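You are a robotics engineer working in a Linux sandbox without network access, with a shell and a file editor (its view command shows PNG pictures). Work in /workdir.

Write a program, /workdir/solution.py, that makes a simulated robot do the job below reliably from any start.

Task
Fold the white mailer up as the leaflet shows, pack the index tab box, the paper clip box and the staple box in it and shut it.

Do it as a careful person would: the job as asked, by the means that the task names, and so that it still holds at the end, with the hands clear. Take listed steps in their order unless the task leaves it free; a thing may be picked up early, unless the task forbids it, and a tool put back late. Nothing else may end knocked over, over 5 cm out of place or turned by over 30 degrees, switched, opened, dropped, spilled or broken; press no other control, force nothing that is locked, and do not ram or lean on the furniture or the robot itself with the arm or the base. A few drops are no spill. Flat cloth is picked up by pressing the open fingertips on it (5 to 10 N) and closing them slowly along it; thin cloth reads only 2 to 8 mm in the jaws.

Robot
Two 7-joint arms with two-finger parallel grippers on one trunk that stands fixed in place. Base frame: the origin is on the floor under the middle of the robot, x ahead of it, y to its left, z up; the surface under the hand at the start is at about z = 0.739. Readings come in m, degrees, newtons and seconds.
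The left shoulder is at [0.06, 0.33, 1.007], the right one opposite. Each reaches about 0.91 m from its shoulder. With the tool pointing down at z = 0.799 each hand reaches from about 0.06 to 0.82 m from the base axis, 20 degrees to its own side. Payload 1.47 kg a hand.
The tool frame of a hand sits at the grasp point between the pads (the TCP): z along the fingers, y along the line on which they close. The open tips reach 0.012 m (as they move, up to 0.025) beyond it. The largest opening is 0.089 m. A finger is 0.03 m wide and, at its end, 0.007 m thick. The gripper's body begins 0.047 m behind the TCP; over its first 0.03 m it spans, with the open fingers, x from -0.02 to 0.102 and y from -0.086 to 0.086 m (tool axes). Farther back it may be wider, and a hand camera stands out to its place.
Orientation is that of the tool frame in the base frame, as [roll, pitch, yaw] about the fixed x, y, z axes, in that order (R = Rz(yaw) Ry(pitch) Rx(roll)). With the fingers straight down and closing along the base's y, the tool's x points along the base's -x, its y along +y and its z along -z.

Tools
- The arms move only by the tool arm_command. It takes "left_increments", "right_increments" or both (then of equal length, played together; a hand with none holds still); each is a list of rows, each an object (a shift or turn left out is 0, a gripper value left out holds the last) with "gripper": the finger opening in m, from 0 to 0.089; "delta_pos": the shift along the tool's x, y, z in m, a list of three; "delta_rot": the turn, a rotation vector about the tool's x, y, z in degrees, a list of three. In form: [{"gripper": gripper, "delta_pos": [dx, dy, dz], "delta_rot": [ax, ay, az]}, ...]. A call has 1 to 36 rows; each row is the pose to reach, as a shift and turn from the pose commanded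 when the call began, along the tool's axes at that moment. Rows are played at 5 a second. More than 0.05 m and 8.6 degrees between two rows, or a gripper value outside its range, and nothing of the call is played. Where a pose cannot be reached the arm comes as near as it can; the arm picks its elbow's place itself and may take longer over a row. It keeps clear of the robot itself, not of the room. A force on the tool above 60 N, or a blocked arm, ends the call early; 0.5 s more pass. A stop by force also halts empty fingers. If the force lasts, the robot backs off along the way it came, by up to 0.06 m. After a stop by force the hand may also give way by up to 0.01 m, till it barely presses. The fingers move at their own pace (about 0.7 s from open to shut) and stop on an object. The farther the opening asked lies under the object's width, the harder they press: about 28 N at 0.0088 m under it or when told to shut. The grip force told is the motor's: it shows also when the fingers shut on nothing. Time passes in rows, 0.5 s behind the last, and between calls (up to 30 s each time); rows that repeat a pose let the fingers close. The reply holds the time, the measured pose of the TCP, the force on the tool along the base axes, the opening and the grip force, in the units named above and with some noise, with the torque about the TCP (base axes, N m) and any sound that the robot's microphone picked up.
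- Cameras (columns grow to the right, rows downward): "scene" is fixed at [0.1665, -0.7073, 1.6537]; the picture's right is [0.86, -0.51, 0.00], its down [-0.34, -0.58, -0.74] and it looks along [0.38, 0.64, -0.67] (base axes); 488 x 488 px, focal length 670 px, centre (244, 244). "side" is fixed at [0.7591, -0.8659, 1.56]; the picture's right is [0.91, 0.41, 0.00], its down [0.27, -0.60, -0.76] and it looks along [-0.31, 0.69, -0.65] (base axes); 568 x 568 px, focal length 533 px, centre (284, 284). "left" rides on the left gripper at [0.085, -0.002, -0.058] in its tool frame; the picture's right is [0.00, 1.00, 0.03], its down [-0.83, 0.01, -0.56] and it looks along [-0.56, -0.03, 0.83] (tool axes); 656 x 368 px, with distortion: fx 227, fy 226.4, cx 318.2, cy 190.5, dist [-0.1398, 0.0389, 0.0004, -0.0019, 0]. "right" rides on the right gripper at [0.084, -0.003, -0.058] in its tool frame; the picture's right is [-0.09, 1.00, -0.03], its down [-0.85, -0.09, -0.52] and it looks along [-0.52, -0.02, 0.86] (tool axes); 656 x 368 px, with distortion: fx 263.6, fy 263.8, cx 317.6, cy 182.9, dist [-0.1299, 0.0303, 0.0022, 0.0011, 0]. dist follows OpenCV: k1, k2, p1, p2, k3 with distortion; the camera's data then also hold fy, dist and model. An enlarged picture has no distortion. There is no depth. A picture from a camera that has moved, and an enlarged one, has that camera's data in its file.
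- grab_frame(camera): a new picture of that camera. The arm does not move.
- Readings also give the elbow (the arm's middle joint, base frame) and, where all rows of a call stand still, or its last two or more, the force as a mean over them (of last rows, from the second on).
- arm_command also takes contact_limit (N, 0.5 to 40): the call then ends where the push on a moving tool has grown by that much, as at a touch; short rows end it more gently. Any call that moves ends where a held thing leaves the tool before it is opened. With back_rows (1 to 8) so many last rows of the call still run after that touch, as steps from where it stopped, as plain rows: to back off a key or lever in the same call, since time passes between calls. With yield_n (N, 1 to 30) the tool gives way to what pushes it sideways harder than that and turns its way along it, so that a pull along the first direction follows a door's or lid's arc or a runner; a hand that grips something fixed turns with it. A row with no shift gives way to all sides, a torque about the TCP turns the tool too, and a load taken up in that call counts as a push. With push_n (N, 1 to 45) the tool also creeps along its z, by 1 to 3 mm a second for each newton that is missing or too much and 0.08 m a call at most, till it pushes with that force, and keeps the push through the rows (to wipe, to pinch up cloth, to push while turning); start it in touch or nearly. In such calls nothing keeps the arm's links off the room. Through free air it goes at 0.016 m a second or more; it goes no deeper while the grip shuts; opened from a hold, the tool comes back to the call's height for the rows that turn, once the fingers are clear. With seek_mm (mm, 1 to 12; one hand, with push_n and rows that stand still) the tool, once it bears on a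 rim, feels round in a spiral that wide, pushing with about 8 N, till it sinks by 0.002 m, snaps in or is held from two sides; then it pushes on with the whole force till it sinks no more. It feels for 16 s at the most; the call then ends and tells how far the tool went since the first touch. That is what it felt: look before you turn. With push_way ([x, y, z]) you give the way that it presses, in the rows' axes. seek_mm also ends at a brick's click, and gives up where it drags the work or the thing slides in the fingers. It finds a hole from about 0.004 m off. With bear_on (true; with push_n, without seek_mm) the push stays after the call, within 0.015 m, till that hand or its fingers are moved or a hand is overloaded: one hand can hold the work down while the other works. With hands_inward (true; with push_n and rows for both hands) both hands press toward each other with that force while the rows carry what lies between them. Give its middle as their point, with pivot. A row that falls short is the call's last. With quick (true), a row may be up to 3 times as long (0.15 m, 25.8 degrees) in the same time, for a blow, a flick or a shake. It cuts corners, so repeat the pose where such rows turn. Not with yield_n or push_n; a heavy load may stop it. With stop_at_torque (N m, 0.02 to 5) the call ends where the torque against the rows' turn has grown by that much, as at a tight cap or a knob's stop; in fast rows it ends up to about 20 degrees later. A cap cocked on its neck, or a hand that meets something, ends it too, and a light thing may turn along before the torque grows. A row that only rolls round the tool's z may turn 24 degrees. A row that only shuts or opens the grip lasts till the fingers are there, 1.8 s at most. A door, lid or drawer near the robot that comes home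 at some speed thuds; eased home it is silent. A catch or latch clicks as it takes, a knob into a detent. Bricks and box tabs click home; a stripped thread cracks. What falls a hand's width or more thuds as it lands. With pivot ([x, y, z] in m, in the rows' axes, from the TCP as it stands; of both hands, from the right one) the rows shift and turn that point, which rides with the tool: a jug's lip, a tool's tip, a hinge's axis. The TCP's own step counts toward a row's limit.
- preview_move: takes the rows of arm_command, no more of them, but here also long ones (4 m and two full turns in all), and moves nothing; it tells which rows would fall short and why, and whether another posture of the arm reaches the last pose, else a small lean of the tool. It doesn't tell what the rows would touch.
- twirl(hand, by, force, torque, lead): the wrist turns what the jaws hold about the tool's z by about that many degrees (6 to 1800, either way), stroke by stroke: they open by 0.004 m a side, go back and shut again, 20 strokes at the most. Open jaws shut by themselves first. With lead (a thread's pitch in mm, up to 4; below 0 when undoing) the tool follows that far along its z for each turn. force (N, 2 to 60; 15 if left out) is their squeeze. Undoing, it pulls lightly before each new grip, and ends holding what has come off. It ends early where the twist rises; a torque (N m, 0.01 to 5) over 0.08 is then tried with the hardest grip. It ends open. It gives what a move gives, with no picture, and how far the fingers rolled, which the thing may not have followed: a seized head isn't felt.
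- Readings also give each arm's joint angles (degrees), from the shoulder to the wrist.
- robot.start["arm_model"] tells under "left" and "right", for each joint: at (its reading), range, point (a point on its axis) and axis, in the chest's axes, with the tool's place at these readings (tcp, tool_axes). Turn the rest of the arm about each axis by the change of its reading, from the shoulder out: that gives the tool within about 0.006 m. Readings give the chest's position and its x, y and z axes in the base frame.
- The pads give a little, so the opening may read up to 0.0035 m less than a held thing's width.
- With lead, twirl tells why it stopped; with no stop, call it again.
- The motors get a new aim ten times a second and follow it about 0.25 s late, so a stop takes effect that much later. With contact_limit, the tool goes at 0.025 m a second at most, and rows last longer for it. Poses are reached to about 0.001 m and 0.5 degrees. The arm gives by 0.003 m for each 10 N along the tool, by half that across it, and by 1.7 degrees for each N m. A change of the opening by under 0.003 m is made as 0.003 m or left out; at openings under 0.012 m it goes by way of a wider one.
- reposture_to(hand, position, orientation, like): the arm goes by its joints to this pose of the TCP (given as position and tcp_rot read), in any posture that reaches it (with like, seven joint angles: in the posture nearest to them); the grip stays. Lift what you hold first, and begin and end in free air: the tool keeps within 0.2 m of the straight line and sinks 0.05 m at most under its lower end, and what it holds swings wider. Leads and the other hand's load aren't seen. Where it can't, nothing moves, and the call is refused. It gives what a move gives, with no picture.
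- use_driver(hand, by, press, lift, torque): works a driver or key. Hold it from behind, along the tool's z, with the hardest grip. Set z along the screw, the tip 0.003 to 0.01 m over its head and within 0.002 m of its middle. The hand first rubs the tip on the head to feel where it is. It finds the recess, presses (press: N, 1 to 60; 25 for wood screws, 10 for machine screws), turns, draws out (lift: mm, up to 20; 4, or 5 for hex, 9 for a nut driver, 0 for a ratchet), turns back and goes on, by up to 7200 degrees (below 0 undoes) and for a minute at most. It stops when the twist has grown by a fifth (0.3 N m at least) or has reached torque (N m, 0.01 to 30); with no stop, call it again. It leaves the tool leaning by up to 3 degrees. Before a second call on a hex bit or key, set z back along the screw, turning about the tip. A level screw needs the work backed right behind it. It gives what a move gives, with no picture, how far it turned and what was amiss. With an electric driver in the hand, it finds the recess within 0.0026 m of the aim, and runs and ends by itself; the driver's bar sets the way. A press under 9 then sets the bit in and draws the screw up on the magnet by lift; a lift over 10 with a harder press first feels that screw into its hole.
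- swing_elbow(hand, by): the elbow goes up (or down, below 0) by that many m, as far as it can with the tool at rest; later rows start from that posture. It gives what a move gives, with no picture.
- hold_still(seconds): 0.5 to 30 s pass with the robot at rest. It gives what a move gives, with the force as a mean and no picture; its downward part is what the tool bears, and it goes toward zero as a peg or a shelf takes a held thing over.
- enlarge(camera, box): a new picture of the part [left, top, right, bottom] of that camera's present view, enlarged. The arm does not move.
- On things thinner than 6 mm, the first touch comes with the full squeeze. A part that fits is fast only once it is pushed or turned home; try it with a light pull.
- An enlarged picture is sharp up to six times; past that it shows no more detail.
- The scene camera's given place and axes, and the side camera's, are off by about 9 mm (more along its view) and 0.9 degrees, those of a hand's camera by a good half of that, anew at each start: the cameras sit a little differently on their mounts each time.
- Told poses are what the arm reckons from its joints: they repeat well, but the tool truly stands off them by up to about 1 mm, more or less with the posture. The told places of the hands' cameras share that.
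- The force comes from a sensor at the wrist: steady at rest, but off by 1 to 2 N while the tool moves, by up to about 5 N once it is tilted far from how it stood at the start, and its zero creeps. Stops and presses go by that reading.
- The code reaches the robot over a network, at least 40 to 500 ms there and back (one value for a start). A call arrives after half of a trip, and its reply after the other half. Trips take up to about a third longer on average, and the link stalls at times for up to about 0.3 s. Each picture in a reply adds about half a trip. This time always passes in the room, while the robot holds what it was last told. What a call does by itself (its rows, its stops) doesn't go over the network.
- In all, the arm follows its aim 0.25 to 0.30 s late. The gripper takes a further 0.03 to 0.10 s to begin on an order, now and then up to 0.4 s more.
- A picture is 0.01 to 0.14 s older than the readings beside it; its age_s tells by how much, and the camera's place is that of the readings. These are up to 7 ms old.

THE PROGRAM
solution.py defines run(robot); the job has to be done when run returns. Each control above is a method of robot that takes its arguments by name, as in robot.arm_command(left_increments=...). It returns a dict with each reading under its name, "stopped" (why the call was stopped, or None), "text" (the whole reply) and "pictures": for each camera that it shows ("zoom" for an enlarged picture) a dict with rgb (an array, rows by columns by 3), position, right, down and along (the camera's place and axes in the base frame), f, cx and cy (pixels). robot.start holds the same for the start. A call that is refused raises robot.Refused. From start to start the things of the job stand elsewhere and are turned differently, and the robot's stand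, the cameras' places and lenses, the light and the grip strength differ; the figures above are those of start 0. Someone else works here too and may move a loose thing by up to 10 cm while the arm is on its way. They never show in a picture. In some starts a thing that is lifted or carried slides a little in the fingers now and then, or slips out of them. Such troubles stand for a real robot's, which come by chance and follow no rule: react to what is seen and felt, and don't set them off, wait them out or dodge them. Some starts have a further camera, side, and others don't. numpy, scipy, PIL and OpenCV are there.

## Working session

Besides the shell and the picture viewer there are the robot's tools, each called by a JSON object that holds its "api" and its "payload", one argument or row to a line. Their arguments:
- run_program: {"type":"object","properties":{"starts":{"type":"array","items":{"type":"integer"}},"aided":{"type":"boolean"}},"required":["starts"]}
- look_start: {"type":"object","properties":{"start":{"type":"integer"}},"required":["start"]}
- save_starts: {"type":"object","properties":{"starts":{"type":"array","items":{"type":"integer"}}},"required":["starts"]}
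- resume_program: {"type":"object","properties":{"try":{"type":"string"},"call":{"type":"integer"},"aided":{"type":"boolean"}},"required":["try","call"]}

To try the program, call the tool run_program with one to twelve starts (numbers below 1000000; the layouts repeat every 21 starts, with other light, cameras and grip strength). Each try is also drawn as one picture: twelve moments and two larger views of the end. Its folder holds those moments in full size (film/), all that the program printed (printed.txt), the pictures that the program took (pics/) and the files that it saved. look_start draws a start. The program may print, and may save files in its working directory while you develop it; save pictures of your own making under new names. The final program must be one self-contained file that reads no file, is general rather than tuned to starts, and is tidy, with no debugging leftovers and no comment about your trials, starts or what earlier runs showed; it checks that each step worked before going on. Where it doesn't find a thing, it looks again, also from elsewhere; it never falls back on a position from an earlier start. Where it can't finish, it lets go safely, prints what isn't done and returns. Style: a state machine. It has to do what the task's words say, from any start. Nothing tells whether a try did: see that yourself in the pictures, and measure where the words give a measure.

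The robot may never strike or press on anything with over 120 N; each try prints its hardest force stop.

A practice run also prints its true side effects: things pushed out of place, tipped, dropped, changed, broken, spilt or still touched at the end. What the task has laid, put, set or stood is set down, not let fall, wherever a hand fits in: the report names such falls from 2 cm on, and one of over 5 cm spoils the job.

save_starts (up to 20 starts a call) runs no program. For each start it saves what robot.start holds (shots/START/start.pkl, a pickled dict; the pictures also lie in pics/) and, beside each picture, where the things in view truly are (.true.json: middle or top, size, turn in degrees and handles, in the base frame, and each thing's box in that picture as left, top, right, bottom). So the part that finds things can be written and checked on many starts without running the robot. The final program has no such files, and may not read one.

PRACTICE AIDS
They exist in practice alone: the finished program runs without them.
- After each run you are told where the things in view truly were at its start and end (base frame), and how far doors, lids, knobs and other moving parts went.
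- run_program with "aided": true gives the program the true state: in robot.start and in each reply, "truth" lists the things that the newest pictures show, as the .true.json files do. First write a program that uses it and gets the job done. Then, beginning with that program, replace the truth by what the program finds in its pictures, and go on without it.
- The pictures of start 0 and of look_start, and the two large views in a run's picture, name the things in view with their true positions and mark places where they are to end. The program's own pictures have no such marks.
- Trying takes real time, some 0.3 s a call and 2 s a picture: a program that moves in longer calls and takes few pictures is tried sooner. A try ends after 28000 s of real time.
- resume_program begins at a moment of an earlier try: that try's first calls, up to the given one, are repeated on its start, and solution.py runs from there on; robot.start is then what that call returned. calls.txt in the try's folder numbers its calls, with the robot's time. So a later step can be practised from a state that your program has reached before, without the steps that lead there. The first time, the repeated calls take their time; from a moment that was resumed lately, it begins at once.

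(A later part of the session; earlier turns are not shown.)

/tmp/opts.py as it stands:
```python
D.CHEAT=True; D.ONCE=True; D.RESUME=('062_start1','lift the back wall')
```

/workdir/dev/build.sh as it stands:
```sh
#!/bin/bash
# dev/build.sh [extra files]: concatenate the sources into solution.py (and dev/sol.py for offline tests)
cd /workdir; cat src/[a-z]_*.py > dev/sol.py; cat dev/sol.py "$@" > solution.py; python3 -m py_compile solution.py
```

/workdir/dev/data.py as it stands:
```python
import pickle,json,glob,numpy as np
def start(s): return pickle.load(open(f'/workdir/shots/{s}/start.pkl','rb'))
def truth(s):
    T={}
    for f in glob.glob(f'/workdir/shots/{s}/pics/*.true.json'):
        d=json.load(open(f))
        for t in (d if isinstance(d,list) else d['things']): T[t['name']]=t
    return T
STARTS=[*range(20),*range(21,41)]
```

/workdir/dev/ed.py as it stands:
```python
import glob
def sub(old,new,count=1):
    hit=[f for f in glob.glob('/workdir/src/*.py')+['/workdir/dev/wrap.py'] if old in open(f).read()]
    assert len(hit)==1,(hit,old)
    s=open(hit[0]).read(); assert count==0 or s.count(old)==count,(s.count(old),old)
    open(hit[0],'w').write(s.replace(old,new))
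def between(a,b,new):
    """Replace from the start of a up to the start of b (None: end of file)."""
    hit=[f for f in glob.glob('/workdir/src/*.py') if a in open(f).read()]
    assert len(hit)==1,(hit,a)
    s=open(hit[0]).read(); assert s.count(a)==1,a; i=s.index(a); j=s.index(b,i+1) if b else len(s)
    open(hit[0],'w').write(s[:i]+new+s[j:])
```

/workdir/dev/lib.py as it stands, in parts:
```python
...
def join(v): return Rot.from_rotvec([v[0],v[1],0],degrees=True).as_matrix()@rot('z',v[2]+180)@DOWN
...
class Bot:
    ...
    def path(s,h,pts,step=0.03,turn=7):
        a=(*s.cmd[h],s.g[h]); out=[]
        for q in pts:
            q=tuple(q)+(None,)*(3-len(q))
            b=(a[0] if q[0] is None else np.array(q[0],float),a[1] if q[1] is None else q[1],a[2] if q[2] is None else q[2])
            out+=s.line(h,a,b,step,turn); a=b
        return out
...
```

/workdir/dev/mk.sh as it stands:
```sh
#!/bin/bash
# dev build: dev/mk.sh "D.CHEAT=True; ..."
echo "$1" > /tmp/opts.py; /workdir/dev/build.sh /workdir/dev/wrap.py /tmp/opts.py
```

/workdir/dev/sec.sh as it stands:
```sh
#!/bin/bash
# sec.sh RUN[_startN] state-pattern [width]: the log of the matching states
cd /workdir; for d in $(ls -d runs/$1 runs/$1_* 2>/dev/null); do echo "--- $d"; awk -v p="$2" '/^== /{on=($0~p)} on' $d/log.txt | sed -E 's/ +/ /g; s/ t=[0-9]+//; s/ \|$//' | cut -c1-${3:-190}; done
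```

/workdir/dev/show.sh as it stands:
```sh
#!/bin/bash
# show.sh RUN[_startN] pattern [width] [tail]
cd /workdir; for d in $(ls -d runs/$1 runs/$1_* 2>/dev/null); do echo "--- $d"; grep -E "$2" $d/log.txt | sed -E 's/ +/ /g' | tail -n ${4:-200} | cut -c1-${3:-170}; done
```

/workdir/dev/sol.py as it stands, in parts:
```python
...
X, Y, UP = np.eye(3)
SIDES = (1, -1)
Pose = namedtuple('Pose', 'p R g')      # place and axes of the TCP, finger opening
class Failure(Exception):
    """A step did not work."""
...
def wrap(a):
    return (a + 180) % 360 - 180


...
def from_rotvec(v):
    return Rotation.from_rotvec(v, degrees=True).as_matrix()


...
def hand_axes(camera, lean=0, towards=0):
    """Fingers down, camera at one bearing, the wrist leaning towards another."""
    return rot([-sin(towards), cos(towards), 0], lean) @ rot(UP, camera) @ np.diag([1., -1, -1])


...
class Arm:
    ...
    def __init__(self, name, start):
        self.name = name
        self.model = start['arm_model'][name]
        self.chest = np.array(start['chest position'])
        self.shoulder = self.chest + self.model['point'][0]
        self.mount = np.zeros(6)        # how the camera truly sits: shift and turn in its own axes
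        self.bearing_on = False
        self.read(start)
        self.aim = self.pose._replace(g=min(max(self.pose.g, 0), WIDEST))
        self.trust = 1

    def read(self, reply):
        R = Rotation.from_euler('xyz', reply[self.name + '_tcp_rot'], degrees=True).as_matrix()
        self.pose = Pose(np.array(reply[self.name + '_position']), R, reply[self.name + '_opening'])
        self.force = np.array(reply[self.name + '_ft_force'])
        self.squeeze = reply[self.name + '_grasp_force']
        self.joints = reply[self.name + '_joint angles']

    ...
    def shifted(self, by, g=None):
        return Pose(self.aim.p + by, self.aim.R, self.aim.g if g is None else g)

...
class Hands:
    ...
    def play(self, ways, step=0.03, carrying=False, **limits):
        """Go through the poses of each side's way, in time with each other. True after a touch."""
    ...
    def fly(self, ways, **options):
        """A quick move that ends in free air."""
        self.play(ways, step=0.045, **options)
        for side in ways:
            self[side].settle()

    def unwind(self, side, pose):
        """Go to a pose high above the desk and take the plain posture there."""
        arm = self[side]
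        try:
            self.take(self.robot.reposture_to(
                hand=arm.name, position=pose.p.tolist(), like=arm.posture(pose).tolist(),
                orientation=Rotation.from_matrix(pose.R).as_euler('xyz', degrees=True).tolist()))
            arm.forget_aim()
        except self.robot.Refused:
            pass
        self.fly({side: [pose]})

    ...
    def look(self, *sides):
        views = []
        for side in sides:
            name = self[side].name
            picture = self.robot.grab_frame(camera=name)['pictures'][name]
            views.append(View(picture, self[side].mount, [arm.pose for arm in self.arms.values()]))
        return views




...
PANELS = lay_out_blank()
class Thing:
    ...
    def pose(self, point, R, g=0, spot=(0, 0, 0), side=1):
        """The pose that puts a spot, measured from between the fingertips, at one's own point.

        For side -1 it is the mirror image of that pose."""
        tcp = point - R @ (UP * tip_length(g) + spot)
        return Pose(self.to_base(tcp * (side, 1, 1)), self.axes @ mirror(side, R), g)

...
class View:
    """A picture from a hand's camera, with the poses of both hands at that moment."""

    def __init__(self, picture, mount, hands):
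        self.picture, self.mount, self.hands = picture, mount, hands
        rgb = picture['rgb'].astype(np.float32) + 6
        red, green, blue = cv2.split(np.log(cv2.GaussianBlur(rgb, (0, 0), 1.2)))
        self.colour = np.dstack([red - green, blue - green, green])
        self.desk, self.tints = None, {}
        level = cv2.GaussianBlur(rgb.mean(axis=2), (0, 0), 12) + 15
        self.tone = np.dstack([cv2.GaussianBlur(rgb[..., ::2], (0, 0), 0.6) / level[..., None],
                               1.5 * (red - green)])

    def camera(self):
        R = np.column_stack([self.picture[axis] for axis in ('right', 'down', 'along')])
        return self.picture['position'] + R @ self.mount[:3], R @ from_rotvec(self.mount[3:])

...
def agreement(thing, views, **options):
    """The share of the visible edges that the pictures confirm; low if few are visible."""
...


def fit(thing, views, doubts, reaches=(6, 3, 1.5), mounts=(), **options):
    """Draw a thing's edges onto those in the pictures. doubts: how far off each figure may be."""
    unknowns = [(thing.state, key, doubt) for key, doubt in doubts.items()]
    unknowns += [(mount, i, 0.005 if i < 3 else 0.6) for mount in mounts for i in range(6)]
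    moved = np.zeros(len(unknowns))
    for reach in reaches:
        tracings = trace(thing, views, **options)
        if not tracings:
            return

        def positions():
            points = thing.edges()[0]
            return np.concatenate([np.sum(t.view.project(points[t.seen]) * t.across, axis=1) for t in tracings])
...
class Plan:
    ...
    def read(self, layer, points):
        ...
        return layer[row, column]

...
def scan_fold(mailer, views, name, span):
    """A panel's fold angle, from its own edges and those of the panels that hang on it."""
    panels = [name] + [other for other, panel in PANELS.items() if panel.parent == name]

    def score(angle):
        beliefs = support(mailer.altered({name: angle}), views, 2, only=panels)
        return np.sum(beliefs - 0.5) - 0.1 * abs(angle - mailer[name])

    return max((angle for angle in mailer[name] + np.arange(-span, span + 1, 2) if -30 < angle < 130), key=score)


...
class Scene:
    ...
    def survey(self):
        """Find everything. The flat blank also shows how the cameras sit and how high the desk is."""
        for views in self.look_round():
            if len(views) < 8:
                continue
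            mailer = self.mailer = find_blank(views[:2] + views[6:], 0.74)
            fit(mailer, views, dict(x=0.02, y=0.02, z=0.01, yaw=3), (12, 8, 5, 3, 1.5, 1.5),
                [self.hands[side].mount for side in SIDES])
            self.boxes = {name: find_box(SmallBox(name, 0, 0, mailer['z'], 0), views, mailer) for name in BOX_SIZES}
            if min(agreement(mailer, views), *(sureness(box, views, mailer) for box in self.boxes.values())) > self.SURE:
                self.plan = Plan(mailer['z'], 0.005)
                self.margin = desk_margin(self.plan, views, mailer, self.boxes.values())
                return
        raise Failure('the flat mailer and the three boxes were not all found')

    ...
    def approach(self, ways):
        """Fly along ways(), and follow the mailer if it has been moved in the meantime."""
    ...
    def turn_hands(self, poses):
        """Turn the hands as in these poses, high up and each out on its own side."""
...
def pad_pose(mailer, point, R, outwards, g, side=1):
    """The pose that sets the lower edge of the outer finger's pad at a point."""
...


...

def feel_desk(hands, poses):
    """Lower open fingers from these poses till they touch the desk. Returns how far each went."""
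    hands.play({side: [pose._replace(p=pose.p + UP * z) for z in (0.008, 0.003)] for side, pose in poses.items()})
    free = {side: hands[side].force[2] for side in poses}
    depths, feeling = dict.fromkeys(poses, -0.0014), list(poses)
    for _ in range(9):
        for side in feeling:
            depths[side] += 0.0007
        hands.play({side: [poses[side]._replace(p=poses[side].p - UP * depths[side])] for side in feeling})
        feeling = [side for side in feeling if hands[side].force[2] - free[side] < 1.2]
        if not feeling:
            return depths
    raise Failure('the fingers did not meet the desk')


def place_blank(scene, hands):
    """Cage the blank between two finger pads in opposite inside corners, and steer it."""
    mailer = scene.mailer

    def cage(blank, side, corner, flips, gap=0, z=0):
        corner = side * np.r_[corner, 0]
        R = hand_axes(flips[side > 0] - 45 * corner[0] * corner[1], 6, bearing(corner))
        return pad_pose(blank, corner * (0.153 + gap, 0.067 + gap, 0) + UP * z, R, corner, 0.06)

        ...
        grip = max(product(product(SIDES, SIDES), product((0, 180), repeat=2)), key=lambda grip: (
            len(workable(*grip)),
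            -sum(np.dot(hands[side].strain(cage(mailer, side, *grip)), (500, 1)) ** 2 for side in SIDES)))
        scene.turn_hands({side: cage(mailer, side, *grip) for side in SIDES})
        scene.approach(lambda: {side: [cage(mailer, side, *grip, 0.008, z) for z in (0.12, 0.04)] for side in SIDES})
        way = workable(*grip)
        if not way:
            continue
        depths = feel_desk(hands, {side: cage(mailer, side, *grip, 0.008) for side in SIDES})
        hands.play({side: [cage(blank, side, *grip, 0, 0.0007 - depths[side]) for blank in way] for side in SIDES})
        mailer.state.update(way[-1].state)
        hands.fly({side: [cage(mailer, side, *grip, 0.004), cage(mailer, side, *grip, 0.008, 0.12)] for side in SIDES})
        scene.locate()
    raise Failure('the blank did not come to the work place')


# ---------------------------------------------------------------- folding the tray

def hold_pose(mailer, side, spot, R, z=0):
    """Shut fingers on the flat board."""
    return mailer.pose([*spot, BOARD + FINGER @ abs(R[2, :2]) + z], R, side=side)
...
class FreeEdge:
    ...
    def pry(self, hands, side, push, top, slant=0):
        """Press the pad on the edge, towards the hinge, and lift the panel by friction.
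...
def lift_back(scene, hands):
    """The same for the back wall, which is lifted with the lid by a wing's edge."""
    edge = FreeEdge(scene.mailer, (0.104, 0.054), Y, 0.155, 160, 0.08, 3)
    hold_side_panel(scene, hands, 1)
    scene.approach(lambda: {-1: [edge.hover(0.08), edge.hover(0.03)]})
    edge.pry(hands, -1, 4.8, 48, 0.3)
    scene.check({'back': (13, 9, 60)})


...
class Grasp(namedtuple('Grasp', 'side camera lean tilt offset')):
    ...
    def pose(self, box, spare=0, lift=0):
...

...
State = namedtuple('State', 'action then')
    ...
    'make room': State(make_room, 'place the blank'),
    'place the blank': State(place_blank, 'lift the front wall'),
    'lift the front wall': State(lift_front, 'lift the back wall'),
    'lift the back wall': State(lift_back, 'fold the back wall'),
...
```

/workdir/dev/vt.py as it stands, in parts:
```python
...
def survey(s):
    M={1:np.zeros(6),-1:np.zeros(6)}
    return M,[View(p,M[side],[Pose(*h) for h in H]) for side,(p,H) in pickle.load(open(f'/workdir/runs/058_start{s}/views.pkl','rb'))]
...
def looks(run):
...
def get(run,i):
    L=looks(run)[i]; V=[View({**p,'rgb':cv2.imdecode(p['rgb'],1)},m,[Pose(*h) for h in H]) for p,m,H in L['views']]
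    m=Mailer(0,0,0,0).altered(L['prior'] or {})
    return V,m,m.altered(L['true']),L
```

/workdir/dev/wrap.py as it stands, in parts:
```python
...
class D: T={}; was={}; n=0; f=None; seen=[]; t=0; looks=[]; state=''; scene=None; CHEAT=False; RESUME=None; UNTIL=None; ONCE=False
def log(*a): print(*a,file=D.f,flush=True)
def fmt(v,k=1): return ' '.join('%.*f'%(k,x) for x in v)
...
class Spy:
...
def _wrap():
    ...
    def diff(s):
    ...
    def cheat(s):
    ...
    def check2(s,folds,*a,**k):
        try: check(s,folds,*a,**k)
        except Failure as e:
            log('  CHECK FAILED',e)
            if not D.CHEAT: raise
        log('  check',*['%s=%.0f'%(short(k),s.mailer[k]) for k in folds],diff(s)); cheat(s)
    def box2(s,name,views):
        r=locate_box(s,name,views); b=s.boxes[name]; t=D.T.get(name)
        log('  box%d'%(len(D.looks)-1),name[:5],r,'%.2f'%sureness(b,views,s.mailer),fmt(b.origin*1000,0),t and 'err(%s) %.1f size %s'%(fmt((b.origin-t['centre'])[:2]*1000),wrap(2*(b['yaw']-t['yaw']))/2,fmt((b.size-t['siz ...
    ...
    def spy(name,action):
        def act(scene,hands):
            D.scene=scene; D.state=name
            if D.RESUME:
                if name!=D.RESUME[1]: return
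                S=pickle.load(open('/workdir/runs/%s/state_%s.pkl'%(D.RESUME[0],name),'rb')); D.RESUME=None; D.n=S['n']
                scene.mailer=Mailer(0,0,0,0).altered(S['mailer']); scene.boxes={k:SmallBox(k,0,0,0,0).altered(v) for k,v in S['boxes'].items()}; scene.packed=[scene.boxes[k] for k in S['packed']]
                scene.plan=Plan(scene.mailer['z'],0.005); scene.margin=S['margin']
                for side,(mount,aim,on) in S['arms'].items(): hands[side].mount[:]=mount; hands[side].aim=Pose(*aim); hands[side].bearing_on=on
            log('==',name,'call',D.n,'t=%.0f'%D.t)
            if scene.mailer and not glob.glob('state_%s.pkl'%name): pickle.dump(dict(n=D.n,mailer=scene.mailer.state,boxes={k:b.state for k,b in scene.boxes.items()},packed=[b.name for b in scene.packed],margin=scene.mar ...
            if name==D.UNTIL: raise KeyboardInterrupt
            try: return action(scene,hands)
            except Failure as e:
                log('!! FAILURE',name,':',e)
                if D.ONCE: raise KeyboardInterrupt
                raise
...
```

{"api": "resume_program", "payload": {
  "try": "062_start1",
  "call": 89,
  "aided": true
}}

```text
start 1: the program ran to its end; ended at 344 s after 99 calls; force stops 0; side effects: none; picture: runs/067_start1/film.png
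truly, at the start (base frame, m): white mailer middle [0.577, -0.094, 0.745], turned 62.0 degrees; index tab box middle [0.614, -0.349, 0.751], turned 115.0 degrees; white mailer inside top [0.574, -0.092, 0.746], turned 62.0 degrees; paper clip box middle [0.732, -0.202, 0.753], turned -155.0 degrees; staple box middle [0.749, 0.296, 0.752], turned 57.0 degrees; white mailer left inner wall middle [0.483, -0.267, 0.745], turned to 0.0 degrees (shut 90.0, open 0.0); white mailer left wall top middle [0.5, -0.236, 0.745], turned to 0.0 degrees (shut 90.0, open 0.0); white mailer left front ear middle [0.598, -0.234, 0.745], turned to -0.0 degrees (shut 90.0, open 0.0); white mailer left outer wall middle [0.517, -0.205, 0.745], turned to -0.0 degrees (shut 90.0, open 0.0); white mailer right lid wing middle [0.477, 0.081, 0.745], turned to 0.0 degrees (shut 90.0, open 0.0); white mailer left back ear middle [0.448, -0.153, 0.745], turned to 0.0 degrees (shut 90.0, open 0.0); white mailer front wall middle [0.653, -0.135, 0.745], turned to 0.0 degrees (shut 90.0, open 0.0); white mailer tuck flap middle [0.355, 0.027, 0.745], turned to -0.0 degrees (shut 90.0, open 0.0); white mailer right back ear middle [0.556, 0.047, 0.745], turned to 0.0 degrees (shut 90.0, open 0.0); white mailer lid middle [0.426, -0.012, 0.745], turned to -0.0 degrees (shut 90.0, open 0.0); white mailer back wall middle [0.501, -0.052, 0.745], turned to -0.0 degrees (shut 90.0, open 0.0)
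truly, at the end (base frame, m): white mailer middle [0.574, -0.133, 0.745], turned 84.0 degrees; index tab box middle [0.692, -0.349, 0.751], turned 116.0 degrees; white mailer inside top [0.57, -0.132, 0.746], turned 84.0 degrees; paper clip box middle [0.593, -0.428, 0.753], turned -176.0 degrees; staple box middle [0.749, 0.296, 0.752], turned 57.0 degrees; white mailer left front ear middle [0.603, -0.234, 0.78], turned to 70.6 degrees (shut 90.0, open 0.0); white mailer left outer wall middle [0.561, -0.258, 0.745], turned to 0.3 degrees (shut 90.0, open 0.0); white mailer right front ear middle [0.622, -0.045, 0.781], turned to 85.3 degrees (shut 90.0, open 0.0); white mailer left wall top middle [0.557, -0.294, 0.745], turned to 1.0 degrees (shut 90.0, open 0.0); white mailer left back ear middle [0.478, -0.237, 0.746], turned to 1.3 degrees (shut 90.0, open 0.0); white mailer right outer wall middle [0.588, -0.007, 0.745], turned to 0.0 degrees (shut 90.0, open 0.0); white mailer left inner wall middle [0.554, -0.329, 0.747], turned to 1.1 degrees (shut 90.0, open 0.0); white mailer right wall top middle [0.591, 0.028, 0.745], turned to 1.3 degrees (shut 90.0, open 0.0); white mailer front wall middle [0.635, -0.139, 0.776], turned to 77.1 degrees (shut 90.0, open 0.0); white mailer right back ear middle [0.502, -0.011, 0.745], turned to 0.0 degrees (shut 90.0, open 0.0); white mailer back wall middle [0.488, -0.124, 0.745], turned to -0.0 degrees (shut 90.0, open 0.0)
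truly, parts that move: white mailer left inner wall turns from 90 (shut) to 0 (open) degrees: 0 at the start, 0 to 1.1 on the way, 1.1 at the end; white mailer left wall top turns from 90 (shut) to 0 (open) degrees: 0 at the start, 0 to 1 on the way, 1 at the end; white mailer left front ear turns from 90 (shut) to 0 (open) degrees: -0 at the start, -8.8 to 171.6 on the way, 70.6 at the end; white mailer left outer wall turns from 90 (shut) to 0 (open) degrees: -0 at the start, -0 to 0.5 on the way, 0.3 at the end; white mailer right lid wing turns from 90 (shut) to 0 (open) degrees: 0 at the start, 0 to 1.2 on the way, 1.2 at the end; white mailer left back ear turns from 90 (shut) to 0 (open) degrees: 0 at the start, 0 to 1.3 on the way, 1.3 at the end; white mailer front wall turns from 90 (shut) to 0 (open) degrees: 0 at the start, 0 to 142 on the way, 77.1 at the end; white mailer tuck flap turns from 90 (shut) to 0 (open) degrees: -0 at the start, -0.5 to -0 on the way, -0.5 at the end
```

```bash
cd /workdir && dev/sec.sh 067 'lift the back' 150 | tail -18; dev/sec.sh 067 'lock the first' 150 | head -16;  dev/sec.sh 062_start1 'lift the front' 150 | grep feel; dev/sec.sh 062_start9 'lift the back' 150 | tail -13
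```

```text
#96 approach R(91.1 179.4 33.4) F(-0 0 0) o79.6
 look1 0.79 err(-0.2 0.5 0.6) fe+=4/0
#99 feel_desk R(90.1 178.6 7.0) F(0 1 0) o79.6
#100 feel_desk R(90.6 178.6 4.0) F(-0 0 -0) o79.6
#101 feel_desk R(90.1 178.7 3.0) F(-1 -0 -0) o79.6
#102 feel_desk R(90.1 178.6 3.0) F(-0 0 0) o79.6
#103 feel_desk R(90.3 178.9 2.8) F(1 1 1) o80.1
#104 pry R(89.5 171.0 2.7) F(-0 3 2) o80.3/2
#105 pry R(89.1 170.0 2.4) F(1 6 2) o80.7/3
#106 pry R(89.0 169.9 2.4) F(0 6 2) o80.7/4
#107 pry R(88.6 170.3 6.1) F(-0 5 -0) o80.3/2
#108 pry R(88.8 164.8 38.2) F(-1 4 -0) o80.3/2 | x=547 back=9 lid=7
#109 pry R(89.6 152.2 63.3) F(-0 0 -0) o79.6 | back=-0 lid=0
#110 pry R(93.4 114.0 113.0) F(-0 0 -1) o79.6
#111 pry R(90.5 178.6 87.9) F(-0 0 0) o79.6
 look2 0.83 err(1.2 0.2 0.4) lid=-4/0 fe+=4/0
 CHECK FAILED the panel back stands at 2 degrees
 check back=3 err(1.2 0.2 0.4) lid=-4/0 fe+=4/0
--- runs/067_start1
== lock the first side call 154
#155 approach L(209.3 -25.4 22.7) F(0 -0 0) o60.1
 look8 0.83 err(-1.6 -0.8 -0.6) lid=-4/0
#158 feel_desk L(209.3 -25.2 6.4) F(-0 0 1) o60.1
#159 feel_desk L(209.1 -25.2 6.1) F(1 2 5) o60.5/1
#160 pry L(201.7 -26.1 6.2) F(4 0 5) o61.2/3
#161 pry L(201.3 -26.2 5.9) F(9 -1 5) o62.0/6
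#162 pry L(201.2 -26.1 5.9) F(9 -1 5) o62.0/5
#163 pry L(201.3 -26.0 6.0) F(8 -1 1) o61.6/5
#164 pry L(199.0 -25.9 20.9) F(8 -1 1) o61.6/4 | i+=6 r+=6
#165 pry L(195.8 -26.0 32.1) F(9 -1 2) o62.0/5 | i+=11 r+=11
#166 pry L(172.7 -26.0 61.6) F(5 0 5) o61.2/4 | i+=42 r+=14
#167 pry L(212.5 -25.1 62.6) F(-0 0 0) o60.1 | i+=18 r+=2
 look9 0.84 err(-1.6 -0.6 -0.6) lid=-4/0
 check i+=21 err(-1.6 -0.6 -0.6) lid=-4/0
#74 feel_desk R(-40.3 -94.8 4.9) F(-0 0 0) o60.5
#75 feel_desk R(-40.2 -94.9 2.7) F(0 0 0) o60.5
#76 feel_desk R(-40.4 -95.6 2.5) F(-0 0 1) o60.5
#77 feel_desk R(-40.4 -95.5 2.4) F(-0 0 3) o60.5
#88 feel_desk R(89.5 178.3 2.4) F(-0 -0 0) o80.0
#89 feel_desk R(89.6 178.7 2.1) F(0 -0 0) o80.5
#90 feel_desk R(89.8 178.5 1.9) F(-1 0 2) o80.5
#91 pry R(89.5 171.5 1.4) F(-0 3 2) o81.2
#92 pry R(89.4 171.0 1.4) F(0 6 2) o82.1
#93 pry R(89.4 171.0 1.4) F(0 6 2) o82.1
#94 pry R(89.3 170.7 5.5) F(1 6 -0) o81.7
#95 pry R(89.0 166.5 37.5) F(1 5 -0) o81.2 | w+=4 lid=7 back=9
#96 pry R(89.0 157.6 62.5) F(1 5 0) o81.7 | lid=12 back=15
#97 pry R(89.4 120.9 115.7) F(-1 5 3) o82.1 | back=38
#98 pry R(88.8 182.2 87.6) F(-0 -0 -0) o80.5 | w+=1 lid=-0 back=10
 look12 0.87 err(0.1 0.5 0.2) 
 check back=10 err(0.1 0.5 0.2) 
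```

```bash
cd /workdir && dev/sec.sh 067 'lift the back' 150 | head -9; grep -E ' (x|y|yaw)=' runs/067_start1/log.txt | sed -E 's/ +/ /g' | cut -c1-110 | head -12; python3 - <<'EOF'
import sys; sys.path.insert(0,'/workdir/dev')
from vt import *
for i in 1,8,9:
    L=looks('067_start1')[i]; p,R,g=L['views'][0][2][0]; print(R[2],L['prior']['z'],L['T']['white mailer'])
EOF
```

```text
--- runs/067_start1
== lift the back wall call 89
#90 approach L(146.7 -1.2 27.3) F(0 -0 -0) | x=545 y=-8 yaw=88 front=19 ind(692 -349 751 y116 t0) pap(593 -428 753 y-176 t0) sta(749 296 752 y57 t0)
 look0 0.86 err(-0.3 -0.6 0.5) fe+=4/0
#93 hold_down L(145.9 -1.5 10.3) F(1 2 8)
#94 bear_down L(145.9 -1.6 10.3) F(-0 3 35)
#95 hold_side_panel R(-210.0 -69.9 119.6) F(0 0 1)
#96 approach R(91.1 179.4 33.4) F(-0 0 0) o79.6
 look1 0.79 err(-0.2 0.5 0.6) fe+=4/0
#90 t=153 approach L(146.7 -1.2 27.3) F(0 -0 -0) | x=545 y=-8 yaw=88 front=19 ind(692 -349 751 y116 t0) pap(59
#108 t=180 pry R(88.8 164.8 38.2) F(-1 4 -0) o80.3/2 | x=547 back=9 lid=7
#123 t=212 sweep_wall R(-44.8 -16.0 35.2) F(1 -1 4) | x=536 yaw=85 front=132
#147 t=264 fold_ears L(54.1 -36.6 12.7) F(-0 2 1) | x=538 front=74 fe+=172
#176 t=311 raise_side L(269.8 -14.9 30.2) F(0 -0 -0) | x=544 y=-11 front=90
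#177 t=317 raise_side L(73.3 -14.1 72.2) F(0 -0 0) o59.6 | x=558 y=-127 front=77 fe-=90
#180 t=327 draw_walls R(-77.1 2.0 63.3) F(1 -1 3) o21.6 | x=565 y=-133 fe-=70
#187 t=342 lock_side L(91.0 -6.6 51.3) F(1 2 14) | x=574 front=93 fe+=85
[ 0.02  0.71 -0.7 ] 0.7399761047722407 {'name': 'white mailer', 'centre': [0.546, -0.009, 0.745], 'size': [0.186, 0.108, 0.003], 'yaw': 88.0, 'tilt': 0, 'foot_top_z': [0.744, 0.747]}
[ 0.    0.07 -1.  ] 0.7399761047722407 {'name': 'white mailer', 'centre': [0.538, -0.009, 0.745], 'size': [0.186, 0.108, 0.003], 'yaw': 85.0, 'tilt': 0, 'foot_top_z': [0.743, 0.747]}
[ 0.    0.07 -1.  ] 0.7399761047722407 {'name': 'white mailer', 'centre': [0.538, -0.009, 0.745], 'size': [0.186, 0.108, 0.003], 'yaw': 85.0, 'tilt': 0, 'foot_top_z': [0.743, 0.747]}
```

```bash
cd /workdir && for r in 062_start1 062_start3 062_start9 059_start16 059_start12; do python3 - $r <<'EOF'
import sys,re; sys.path.insert(0,'/workdir/dev')
from vt import *
r=sys.argv[1]; L=looks(r)[5]; t=L['T']['white mailer']; print(r,'z %.4f'%L['prior']['z'],t['centre'][2],t['foot_top_z'],[np.round(v[1]*[1e3,1e3,1e3,1,1,1],1) for v in looks(r)[3]['views']])
last={}; out=[]
for l in open(f'runs/{r}/log.txt'):
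    if 'feel_desk' in l or 'bear_down' in l:
        for h,z,f in re.findall(r'([LR])\(\S+ \S+ (\S+)\) F\(\S+ \S+ (\S+)\)',l): last[h+('b' if 'bear' in l else '')]=z+'/'+f
    elif last: out.append(' '.join(k+v for k,v in last.items())); last={}
print('   ',' | '.join(out))
EOF
done
```

```text
062_start1 z 0.7400 0.745 [0.743, 0.746] [array([-3.2,  0.4,  7.2, -0.3, -0. , -0.2]), array([-3.2,  1. , -5.5,  0.9, -0. , -0.5])]
    L7.1/7 R4.1/2 | Lb7.6/32 R2.4/3 | Lb10.2/35 | R3.1/1 | Rb6.6/34 | L5.8/6
062_start3 z 0.7375 0.738 [0.737, 0.74] [array([-4.8, -0.1, -7. ,  0.8, -0.5, -0.2]), array([ 5.5,  0.9,  7.7,  0.1, -0.1,  0.3])]
    L3.4/2 R3.4/1 | Lb3.7/32 R2.0/3 | Lb6.0/34 | R2.0/2 | Rb5.9/33 | L2.1/4
062_start9 z 0.7418 0.743 [0.741, 0.744] [array([-0.2,  6.6,  3.7, -0.3,  0.1,  0.5]), array([-1.3,  0.8,  1.1,  0.4, -0.4,  0.1])]
    L2.8/2 R3.0/2 | Lb3.5/31 R1.7/3 | Lb5.9/34 | R1.9/2 | Rb6.0/34 | L2.1/3
059_start16 z 0.7459 0.747 [0.746, 0.749] [array([ 1.6,  0.6, -9.3,  0.3,  0.3, -0.2]), array([ 2.8,  1. ,  3.5,  0.4,  0.1, -0.3])]
    L3.5/2 R3.4/2 | Lb4.0/32 R2.4/2 | Lb6.3/34 | R2.1/2 | Rb6.2/33 | L2.5/2 | R2.4/3
059_start12 z 0.7365 0.737 [0.736, 0.739] [array([-2.1,  2.6,  5. , -0. ,  0.1,  0. ]), array([10.5,  2.9,  2.1, -0.3, -0.1,  0.1])]
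    L3.3/3 R3.4/1 | L3.2/3 R3.3/2 | L3.2/3 R3.4/2
```

```bash
cd /workdir
cat > /tmp/e.py <<'EOF'
from ed import *
sub("""        self.mount = np.zeros(6)        # how the camera truly sits: shift and turn in its own axes
""","""        self.errors = np.zeros(9)       # the camera's shift and turn on its mount, and the arm's shift
""")
sub("self.pose = Pose(np.array(reply[self.name + '_position']), R,","self.pose = Pose(reply[self.name + '_position'] + self.errors[6:], R,")
sub("position=pose.p.tolist(), like","position=(pose.p - arm.errors[6:]).tolist(), like")
sub("View(picture, self[side].mount,","View(picture, self[side].errors,")
sub("""picture, mount, hands):
        self.picture, self.mount, self.hands = picture, mount, hands""","""picture, errors, hands):
        self.picture, self.errors, self.hands = picture, errors, hands""")
sub("return self.picture['position'] + R @ self.mount[:3], R @ from_rotvec(self.mount[3:])","return self.picture['position'] + R @ self.errors[:3] + self.errors[6:], R @ from_rotvec(self.errors[3:6])")
sub("reaches=(6, 3, 1.5), mounts=(), **options","reaches=(6, 3, 1.5), errors=(), **options")
sub("""    unknowns += [(mount, i, 0.005 if i < 3 else 0.6) for mount in mounts for i in range(6)]
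""","""    unknowns += [(each, i, doubt) for each in errors for i, doubt in enumerate([0.005] * 3 + [0.6] * 3 + [0.0012] * 2)]
""")
sub("[self.hands[side].mount for side in SIDES])","[self.hands[side].errors for side in SIDES])")
between("def feel_desk(","def place_blank",'''def feel_desk(hands, poses, doubt=0.0014):
    """Lower open fingers till they touch the desk. Returns how far under these poses each went."""
    hands.play({side: [pose._replace(p=pose.p + UP * (doubt + z)) for z in (0.007, 0.002)] for side, pose in poses.items()})
    free = {side: hands[side].force[2] for side in poses}
    depths, feeling = {}, list(poses)
    for depth in np.arange(-doubt, doubt + 0.004, 0.0007):
        depths.update(dict.fromkeys(feeling, depth))
        hands.play({side: [poses[side]._replace(p=poses[side].p - UP * depth)] for side in feeling})
        feeling = [side for side in feeling if hands[side].force[2] - free[side] < 1.2]
        if not feeling:
            return depths
    raise Failure('the fingers did not meet the desk')


''')
sub("{side: cage(mailer, side, *grip, 0.008) for side in SIDES})\n        hands.play","{side: cage(mailer, side, *grip, 0.008) for side in SIDES}, 0.004)\n        hands.play")
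sub("""

# ---------------------------------------------------------------- folding the tray
""",'''

def calibrate(scene, hands):
    """Learn each arm's own error from a touch of the desk, and its camera's from close views of the blank."""
    mailer = scene.mailer

    def by_blank(side, z):
        return pad_pose(mailer, [0.23, -0.1, z], hand_axes(-90, 4, 0), X, 0.06, side)

    scene.turn_hands({side: by_blank(side, 0) for side in SIDES})
    scene.approach(lambda: {side: [by_blank(side, 0.03)] for side in SIDES})
    feel_desk(hands, {side: by_blank(side, 0) for side in SIDES}, 0.004)
    rises = {side: by_blank(side, 0).p[2] - hands[side].pose.p[2] for side in SIDES}
    hands.fly({side: [by_blank(side, 0.03)] for side in SIDES})
    views = []
    for point, axes in (((0.12, -0.02, 0.03), (-90,)), ((0.12, 0.06, 0.05), (0,)), ((0.21, 0.04, 0.1), (-150,)),
                        ((0.16, 0.03, 0.22), (-60, 15, 0)), ((0.21, -0.07, 0.12), (-90, 45, 0))):
        hands.fly({side: [mailer.pose(point, hand_axes(*axes), side=side)] for side in SIDES})
        views += hands.look(*SIDES)
    before = {side: hands[side].errors[6:].copy() for side in SIDES}
    for side in SIDES:
        hands[side].errors[8] += rises[side]
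    fit(mailer, views, dict(x=0.005, y=0.005, yaw=2), (10, 6, 3, 1.5, 1.5), [hands[side].errors for side in SIDES])
    for side, arm in hands.arms.items():
        arm.aim = arm.shifted(arm.errors[6:] - before[side])
    if agreement(mailer, views) < scene.SURE:
        raise Failure('the views of the blank do not agree')


# ---------------------------------------------------------------- folding the tray
''')
sub("""State(place_blank, 'lift the front wall'),
""","""State(place_blank, 'calibrate'),
    'calibrate': State(calibrate, 'lift the front wall'),
""")
sub("edge.pry(hands, -1, 4.8, 48, 0.3)","edge.pry(hands, -1, 8, 52, 0.3)")
sub("""    panels = [name] + [other for other, panel in PANELS.items() if panel.parent == name]
""","""    panels = [name]
    for other, panel in PANELS.items():
        panels += [other] * (panel.parent in panels)
""")
s=open('/workdir/dev/wrap.py').read().replace('v.mount','v.errors.copy()').replace('hands[s].mount','hands[s].errors').replace('hands[side].mount[:]=mount;','hands[side].errors[:len(mount)]=mount;')
s=s.replace("log('==',name,'call',D.n,'t=%.0f'%D.t)","log('==',name,'call',D.n,'t=%.0f'%D.t,*([fmt(a.errors*np.repeat([1e3,1,1e3],3))+' |' for a in hands.arms.values()] if name in('calibrate','lift the front wall') else []))")
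open('/workdir/dev/wrap.py','w').write(s)
s=open('/workdir/dev/vt.py').read().replace('np.zeros(6)','np.zeros(9)').replace("1)},m,[Pose","1)},np.r_[m,0,0,0][:9],[Pose"); open('/workdir/dev/vt.py','w').write(s)
EOF
PYTHONPATH=dev python3 /tmp/e.py; dev/mk.sh "D.CHEAT=True; D.ONCE=True"; grep -n "if not D.CHEAT: raise" dev/wrap.py
```

```text
59:            if not D.CHEAT: raise
66:            if not D.CHEAT: raise
```

```bash
cd /workdir && cat > /tmp/e.py <<'EOF'
from ed import *
sub("""for k in folds],diff(s)); cheat(s)
""","""for k in folds],diff(s)); cheat(s)
        if D.CHEAT and any(not v[1]-5<=s.mailer[k]<=v[2]+5 for k,v in folds.items()): raise Failure('truly out of range')
""")
EOF
PYTHONPATH=dev python3 /tmp/e.py; dev/mk.sh "D.CHEAT=True; D.ONCE=True"
```

```text
(no output)
```

{"api": "run_program", "payload": {
  "starts": [1,9,12],
  "aided": true
}}

```text
start 1: the program ran to its end; ended at 482 s after 276 calls; force stops 0; side effects: starter box right side is still touched; starter box right inner is still touched; picture: runs/068_start1/film.png
truly, at the start (base frame, m): white mailer middle [0.577, -0.094, 0.745], turned 62.0 degrees; index tab box middle [0.614, -0.349, 0.751], turned 115.0 degrees; white mailer inside top [0.574, -0.092, 0.746], turned 62.0 degrees; paper clip box middle [0.732, -0.202, 0.753], turned -155.0 degrees; staple box middle [0.749, 0.296, 0.752], turned 57.0 degrees; white mailer left inner wall middle [0.483, -0.267, 0.745], turned to 0.0 degrees (shut 90.0, open 0.0); white mailer left wall top middle [0.5, -0.236, 0.745], turned to 0.0 degrees (shut 90.0, open 0.0); white mailer left front ear middle [0.598, -0.234, 0.745], turned to -0.0 degrees (shut 90.0, open 0.0); white mailer left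 outer wall middle [0.517, -0.205, 0.745], turned to -0.0 degrees (shut 90.0, open 0.0); white mailer right lid wing middle [0.477, 0.081, 0.745], turned to 0.0 degrees (shut 90.0, open 0.0); white mailer left back ear middle [0.448, -0.153, 0.745], turned to 0.0 degrees (shut 90.0, open 0.0); white mailer front wall middle [0.653, -0.135, 0.745], turned to 0.0 degrees (shut 90.0, open 0.0); white mailer tuck flap middle [0.355, 0.027, 0.745], turned to -0.0 degrees (shut 90.0, open 0.0); white mailer right back ear middle [0.556, 0.047, 0.745], turned to 0.0 degrees (shut 90.0, open 0.0); white mailer lid middle [0.426, -0.012, 0.745], turned to -0.0 degrees (shut 90.0, open 0.0); white mailer back wall middle [0.501, -0.052, 0.745], turned to -0.0 degrees (shut 90.0, open 0.0)
truly, at the end (base frame, m): white mailer middle [0.542, -0.004, 0.745], turned 85.0 degrees; index tab box middle [0.693, -0.349, 0.751], turned 116.0 degrees; white mailer inside top [0.538, -0.004, 0.747], turned 85.0 degrees; paper clip box middle [0.593, -0.428, 0.753], turned -176.0 degrees; staple box middle [0.749, 0.296, 0.752], turned 57.0 degrees; white mailer right wall top middle [0.549, 0.086, 0.81], turned to 92.2 degrees (shut 90.0, open 0.0); white mailer right inner wall middle [0.549, 0.083, 0.778], turned to 88.2 degrees (shut 90.0, open 0.0); white mailer right outer wall middle [0.55, 0.089, 0.778], turned to 89.9 degrees (shut 90.0, open 0.0); white mailer right front ear middle [0.58, 0.083, 0.777], turned to 89.5 degrees (shut 90.0, open 0.0); white mailer left inner wall middle [0.533, -0.11, 0.813], turned to 77.9 degrees (shut 90.0, open 0.0); white mailer right back ear middle [0.518, 0.088, 0.777], turned to 89.5 degrees (shut 90.0, open 0.0); white mailer left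 lid wing middle [0.478, -0.105, 0.863], turned to 0.0 degrees (shut 90.0, open 0.0); white mailer left wall top middle [0.531, -0.139, 0.799], turned to 31.3 degrees (shut 90.0, open 0.0); white mailer left front ear middle [0.565, -0.096, 0.777], turned to 90.1 degrees (shut 90.0, open 0.0); white mailer left outer wall middle [0.532, -0.118, 0.77], turned to 50.1 degrees (shut 90.0, open 0.0); white mailer left back ear middle [0.503, -0.091, 0.777], turned to 90.2 degrees (shut 90.0, open 0.0)
truly, parts that move: white mailer left inner wall turns from 90 (shut) to 0 (open) degrees: 0 at the start, 0 to 136.8 on the way, 77.9 at the end; white mailer left wall top turns from 90 (shut) to 0 (open) degrees: 0 at the start, 0 to 59.2 on the way, 31.3 at the end; white mailer left front ear turns from 90 (shut) to 0 (open) degrees: -0 at the start, -9.2 to 172 on the way, 90.1 at the end; white mailer left outer wall turns from 90 (shut) to 0 (open) degrees: -0 at the start, -0.1 to 90.5 on the way, 50.1 at the end; white mailer right lid wing turns from 90 (shut) to 0 (open) degrees: 0 at the start, 0 to 3.6 on the way, 1.4 at the end; white mailer left back ear turns from 90 (shut) to 0 (open) degrees: 0 at the start, -16.2 to 171.8 on the way, 90.2 at the end; white mailer front wall turns from 90 (shut) to 0 (open) degrees: 0 at the start, 0 to 142.2 on the way, 87.8 at the end; white mailer tuck flap turns from 90 (shut) to 0 (open) degrees: -0 at the start, -0 to -0 on the way, 0 at the end

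start 9: the program ran to its end; ended at 379 s after 225 calls; force stops 0; side effects: starter box left front ear is still touched; starter box left back ear is still touched; starter box right inner is still touched; picture: runs/068_start9/film.png
truly, at the start (base frame, m): white mailer middle [0.578, -0.143, 0.743], turned 47.0 degrees; index tab box middle [0.784, -0.352, 0.749], turned -36.0 degrees; white mailer inside top [0.575, -0.141, 0.744], turned 47.0 degrees; paper clip box middle [0.814, -0.194, 0.75], turned 1.0 degrees; staple box middle [0.688, 0.257, 0.749], turned 69.0 degrees; white mailer right lid wing middle [0.525, 0.051, 0.743], turned to 0.0 degrees (shut 90.0, open 0.0); white mailer tuck flap middle [0.394, 0.03, 0.743], turned to -0.0 degrees (shut 90.0, open 0.0); white mailer lid middle [0.453, -0.026, 0.743], turned to -0.0 degrees (shut 90.0, open 0.0); white mailer left wall top middle [0.467, -0.261, 0.743], turned to 0.0 degrees (shut 90.0, open 0.0); white mailer left outer wall middle [0.492, -0.235, 0.743], turned to -0.0 degrees (shut 90.0, open 0.0); white mailer right back ear middle [0.594, -0.002, 0.743], turned to 0.0 degrees (shut 90.0, open 0.0); white mailer left inner wall middle [0.443, -0.287, 0.743], turned to 0.0 degrees (shut 90.0, open 0.0); white mailer left back ear middle [0.438, -0.168, 0.743], turned to 0.0 degrees (shut 90.0, open 0.0); white mailer back wall middle [0.515, -0.084, 0.743], turned to -0.0 degrees (shut 90.0, open 0.0); white mailer left front ear middle [0.562, -0.285, 0.743], turned to -0.0 degrees (shut 90.0, open 0.0); white mailer left lid wing middle [0.38, -0.103, 0.743], turned to 0.0 degrees (shut 90.0, open 0.0)
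truly, at the end (base frame, m): white mailer middle [0.576, -0.029, 0.743], turned 88.0 degrees; index tab box middle [0.784, -0.352, 0.749], turned -36.0 degrees; white mailer inside top [0.572, -0.029, 0.744], turned 88.0 degrees; paper clip box middle [0.691, -0.44, 0.75], turned -19.0 degrees; staple box middle [0.688, 0.257, 0.749], turned 69.0 degrees; white mailer left back ear middle [0.543, -0.117, 0.773], turned to 92.1 degrees (shut 90.0, open 0.0); white mailer left front ear middle [0.601, -0.122, 0.773], turned to 84.3 degrees (shut 90.0, open 0.0); white mailer right inner wall middle [0.581, 0.091, 0.806], turned to 77.7 degrees (shut 90.0, open 0.0); white mailer right lid wing middle [0.533, 0.079, 0.86], turned to -1.4 degrees (shut 90.0, open 0.0); white mailer left lid wing middle [0.524, -0.133, 0.86], turned to 0.0 degrees (shut 90.0, open 0.0); white mailer left outer wall middle [0.57, -0.155, 0.743], turned to 0.7 degrees (shut 90.0, open 0.0); white mailer right front ear middle [0.609, 0.06, 0.773], turned to 88.8 degrees (shut 90.0, open 0.0); white mailer right wall top middle [0.582, 0.117, 0.786], turned to 31.4 degrees (shut 90.0, open 0.0); white mailer right back ear middle [0.551, 0.063, 0.773], turned to 89.1 degrees (shut 90.0, open 0.0); white mailer left wall top middle [0.569, -0.191, 0.744], turned to 0.4 degrees (shut 90.0, open 0.0); white mailer right outer wall middle [0.581, 0.09, 0.763], turned to 38.2 degrees (shut 90.0, open 0.0)
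truly, parts that move: white mailer right lid wing turns from 90 (shut) to 0 (open) degrees: 0 at the start, -1.4 to 3.1 on the way, -1.4 at the end; white mailer tuck flap turns from 90 (shut) to 0 (open) degrees: -0 at the start, -0 to -0 on the way, 0 at the end; white mailer lid turns from 90 (shut) to 0 (open) degrees: -0 at the start, -0 to 15.6 on the way, 2.5 at the end; white mailer left wall top turns from 90 (shut) to 0 (open) degrees: 0 at the start, 0 to 0.4 on the way, 0.4 at the end; white mailer left outer wall turns from 90 (shut) to 0 (open) degrees: -0 at the start, -0.1 to 0.8 on the way, 0.7 at the end; white mailer right back ear turns from 90 (shut) to 0 (open) degrees: 0 at the start, -19.4 to 172 on the way, 89.1 at the end; white mailer left inner wall turns from 90 (shut) to 0 (open) degrees: 0 at the start, 0 to 0 on the way, -0 at the end; white mailer left back ear turns from 90 (shut) to 0 (open) degrees: 0 at the start, -19.4 to 171.7 on the way, 92.1 at the end

start 12: the program ran to its end; ended at 55 s after 28 calls; force stops 0; side effects: index tab box was let fall 2 cm into its place; picture: runs/068_start12/film.png
truly, at the start (base frame, m): white mailer middle [0.513, 0.039, 0.737], turned -90.0 degrees; index tab box middle [0.878, -0.277, 0.743], turned -166.0 degrees; white mailer inside top [0.517, 0.039, 0.739], turned -90.0 degrees; paper clip box middle [0.651, -0.209, 0.744], turned 108.0 degrees; staple box middle [0.388, 0.296, 0.744], turned -135.0 degrees; white mailer left front ear middle [0.428, 0.153, 0.737], turned to -0.0 degrees (shut 90.0, open 0.0); white mailer left outer wall middle [0.513, 0.165, 0.737], turned to -0.0 degrees (shut 90.0, open 0.0); white mailer left wall top middle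 [0.513, 0.201, 0.737], turned to 0.0 degrees (shut 90.0, open 0.0); white mailer front wall middle [0.427, 0.039, 0.737], turned to 0.0 degrees (shut 90.0, open 0.0); white mailer left inner wall middle [0.513, 0.236, 0.737], turned to 0.0 degrees (shut 90.0, open 0.0); white mailer right inner wall middle [0.513, -0.158, 0.737], turned to 0.0 degrees (shut 90.0, open 0.0); white mailer left back ear middle [0.598, 0.152, 0.737], turned to 0.0 degrees (shut 90.0, open 0.0); white mailer right wall top middle [0.513, -0.123, 0.737], turned to 0.0 degrees (shut 90.0, open 0.0); white mailer back wall middle [0.599, 0.039, 0.737], turned to -0.0 degrees (shut 90.0, open 0.0); white mailer right front ear middle [0.428, -0.075, 0.737], turned to -0.0 degrees (shut 90.0, open 0.0); white mailer right outer wall middle [0.513, -0.087, 0.737], turned to -0.0 degrees (shut 90.0, open 0.0)
truly, at the end (base frame, m): white mailer middle [0.513, 0.039, 0.737], turned -90.0 degrees; index tab box middle [0.82, -0.302, 0.743], turned -167.0 degrees; white mailer inside top [0.517, 0.039, 0.739], turned -90.0 degrees; paper clip box middle [0.651, -0.209, 0.744], turned 108.0 degrees; staple box middle [0.388, 0.296, 0.744], turned -135.0 degrees; white mailer right lid wing middle [0.684, -0.067, 0.737], turned to 0.0 degrees (shut 90.0, open 0.0); white mailer right inner wall middle [0.513, -0.158, 0.737], turned to 0.0 degrees (shut 90.0, open 0.0); white mailer right back ear middle [0.598, -0.075, 0.737], turned to 0.0 degrees (shut 90.0, open 0.0); white mailer right wall top middle [0.513, -0.123, 0.737], turned to 0.0 degrees (shut 90.0, open 0.0); white mailer right outer wall middle [0.513, -0.087, 0.737], turned to -0.0 degrees (shut 90.0, open 0.0); white mailer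 left inner wall middle [0.513, 0.236, 0.737], turned to 0.0 degrees (shut 90.0, open 0.0); white mailer left wall top middle [0.513, 0.201, 0.737], turned to 0.0 degrees (shut 90.0, open 0.0); white mailer tuck flap middle [0.765, 0.039, 0.737], turned to -0.0 degrees (shut 90.0, open 0.0); white mailer left front ear middle [0.428, 0.153, 0.737], turned to -0.0 degrees (shut 90.0, open 0.0); white mailer lid middle [0.684, 0.039, 0.737], turned to -0.0 degrees (shut 90.0, open 0.0); white mailer left outer wall middle [0.513, 0.165, 0.737], turned to -0.0 degrees (shut 90.0, open 0.0)
truly, parts that move: white mailer left front ear turns from 90 (shut) to 0 (open) degrees: -0 at the start, -0 to -0 on the way, -0 at the end; white mailer left outer wall turns from 90 (shut) to 0 (open) degrees: -0 at the start, -0 to -0 on the way, -0 at the end; white mailer left wall top turns from 90 (shut) to 0 (open) degrees: 0 at the start, 0 to 0 on the way, 0 at the end; white mailer front wall turns from 90 (shut) to 0 (open) degrees: 0 at the start, 0 to 0 on the way, 0 at the end; white mailer left inner wall turns from 90 (shut) to 0 (open) degrees: 0 at the start, 0 to 0 on the way, 0 at the end; white mailer right inner wall turns from 90 (shut) to 0 (open) degrees: 0 at the start, 0 to 0 on the way, 0 at the end; white mailer left back ear turns from 90 (shut) to 0 (open) degrees: 0 at the start, 0 to 0 on the way, 0 at the end; white mailer right wall top turns from 90 (shut) to 0 (open) degrees: 0 at the start, 0 to 0 on the way, 0 at the end
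```

```bash
cd /workdir && dev/show.sh 068 '^(==|!!|  (check|CHECK|LOOK))' 125 14
```

```text
--- runs/068_start1
 check front=77 err(-0.6 -0.9 0.3) 
== fold the first ears call 176 t=289
 check fe-=84 be-=88 err(-0.9 -0.9 -0.4) tuck=5/0 be+=-11/-5 fe-=84/89 be-=88/93
== fold the other ears call 185 t=312
 check fe+=89 be+=89 err(-1.0 -1.2 0.3) tuck=6/0 be-=86/93 w-=-5/0
== lock the first side call 201 t=343
 check i+=21 err(-0.6 -0.5 0.3) tuck=4/0 fe-=84/89 w-=-6/0
 LOOK29 FAILED
 check o+=95 err(1.2 -0.2 0.1) w-=-6/0
== lock the other side call 242 t=417
 check i-=18 err(0.6 -0.5 -0.3) fe-=88/93
 check o-=89 err(0.4 -0.7 -0.1) 
!! FAILURE lock the other side : the tabs did not click home
== time 482 real 544 cpu 40
--- runs/068_start12
== find the things call 0 t=0
== make room call 15 t=23
!! FAILURE make room : it slipped out of the fingers
== time 54 real 53 cpu 10
--- runs/068_start9
 check back=12 err(-0.3 0.4 -0.1) 
== fold the back wall call 142 t=222
 check back=75 lid=6 err(-0.3 0.6 -0.1) 
== fold the front wall call 150 t=242
 check front=79 err(-0.3 0.5 -0.0) 
== fold the first ears call 158 t=258
 check fe-=85 be-=90 err(0.3 0.2 0.1) back=73/67 w-=-7/0
== fold the other ears call 167 t=279
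 check fe+=88 be+=87 err(-0.4 1.1 -0.2) be-=86/93 w-=-7/0
== lock the first side call 183 t=310
 check i+=21 err(0.0 0.2 -0.1) w-=-7/0
 check o+=95 err(-0.6 0.2 -0.1) 
!! FAILURE lock the first side : the tabs did not click home
== time 379 real 394 cpu 25
```

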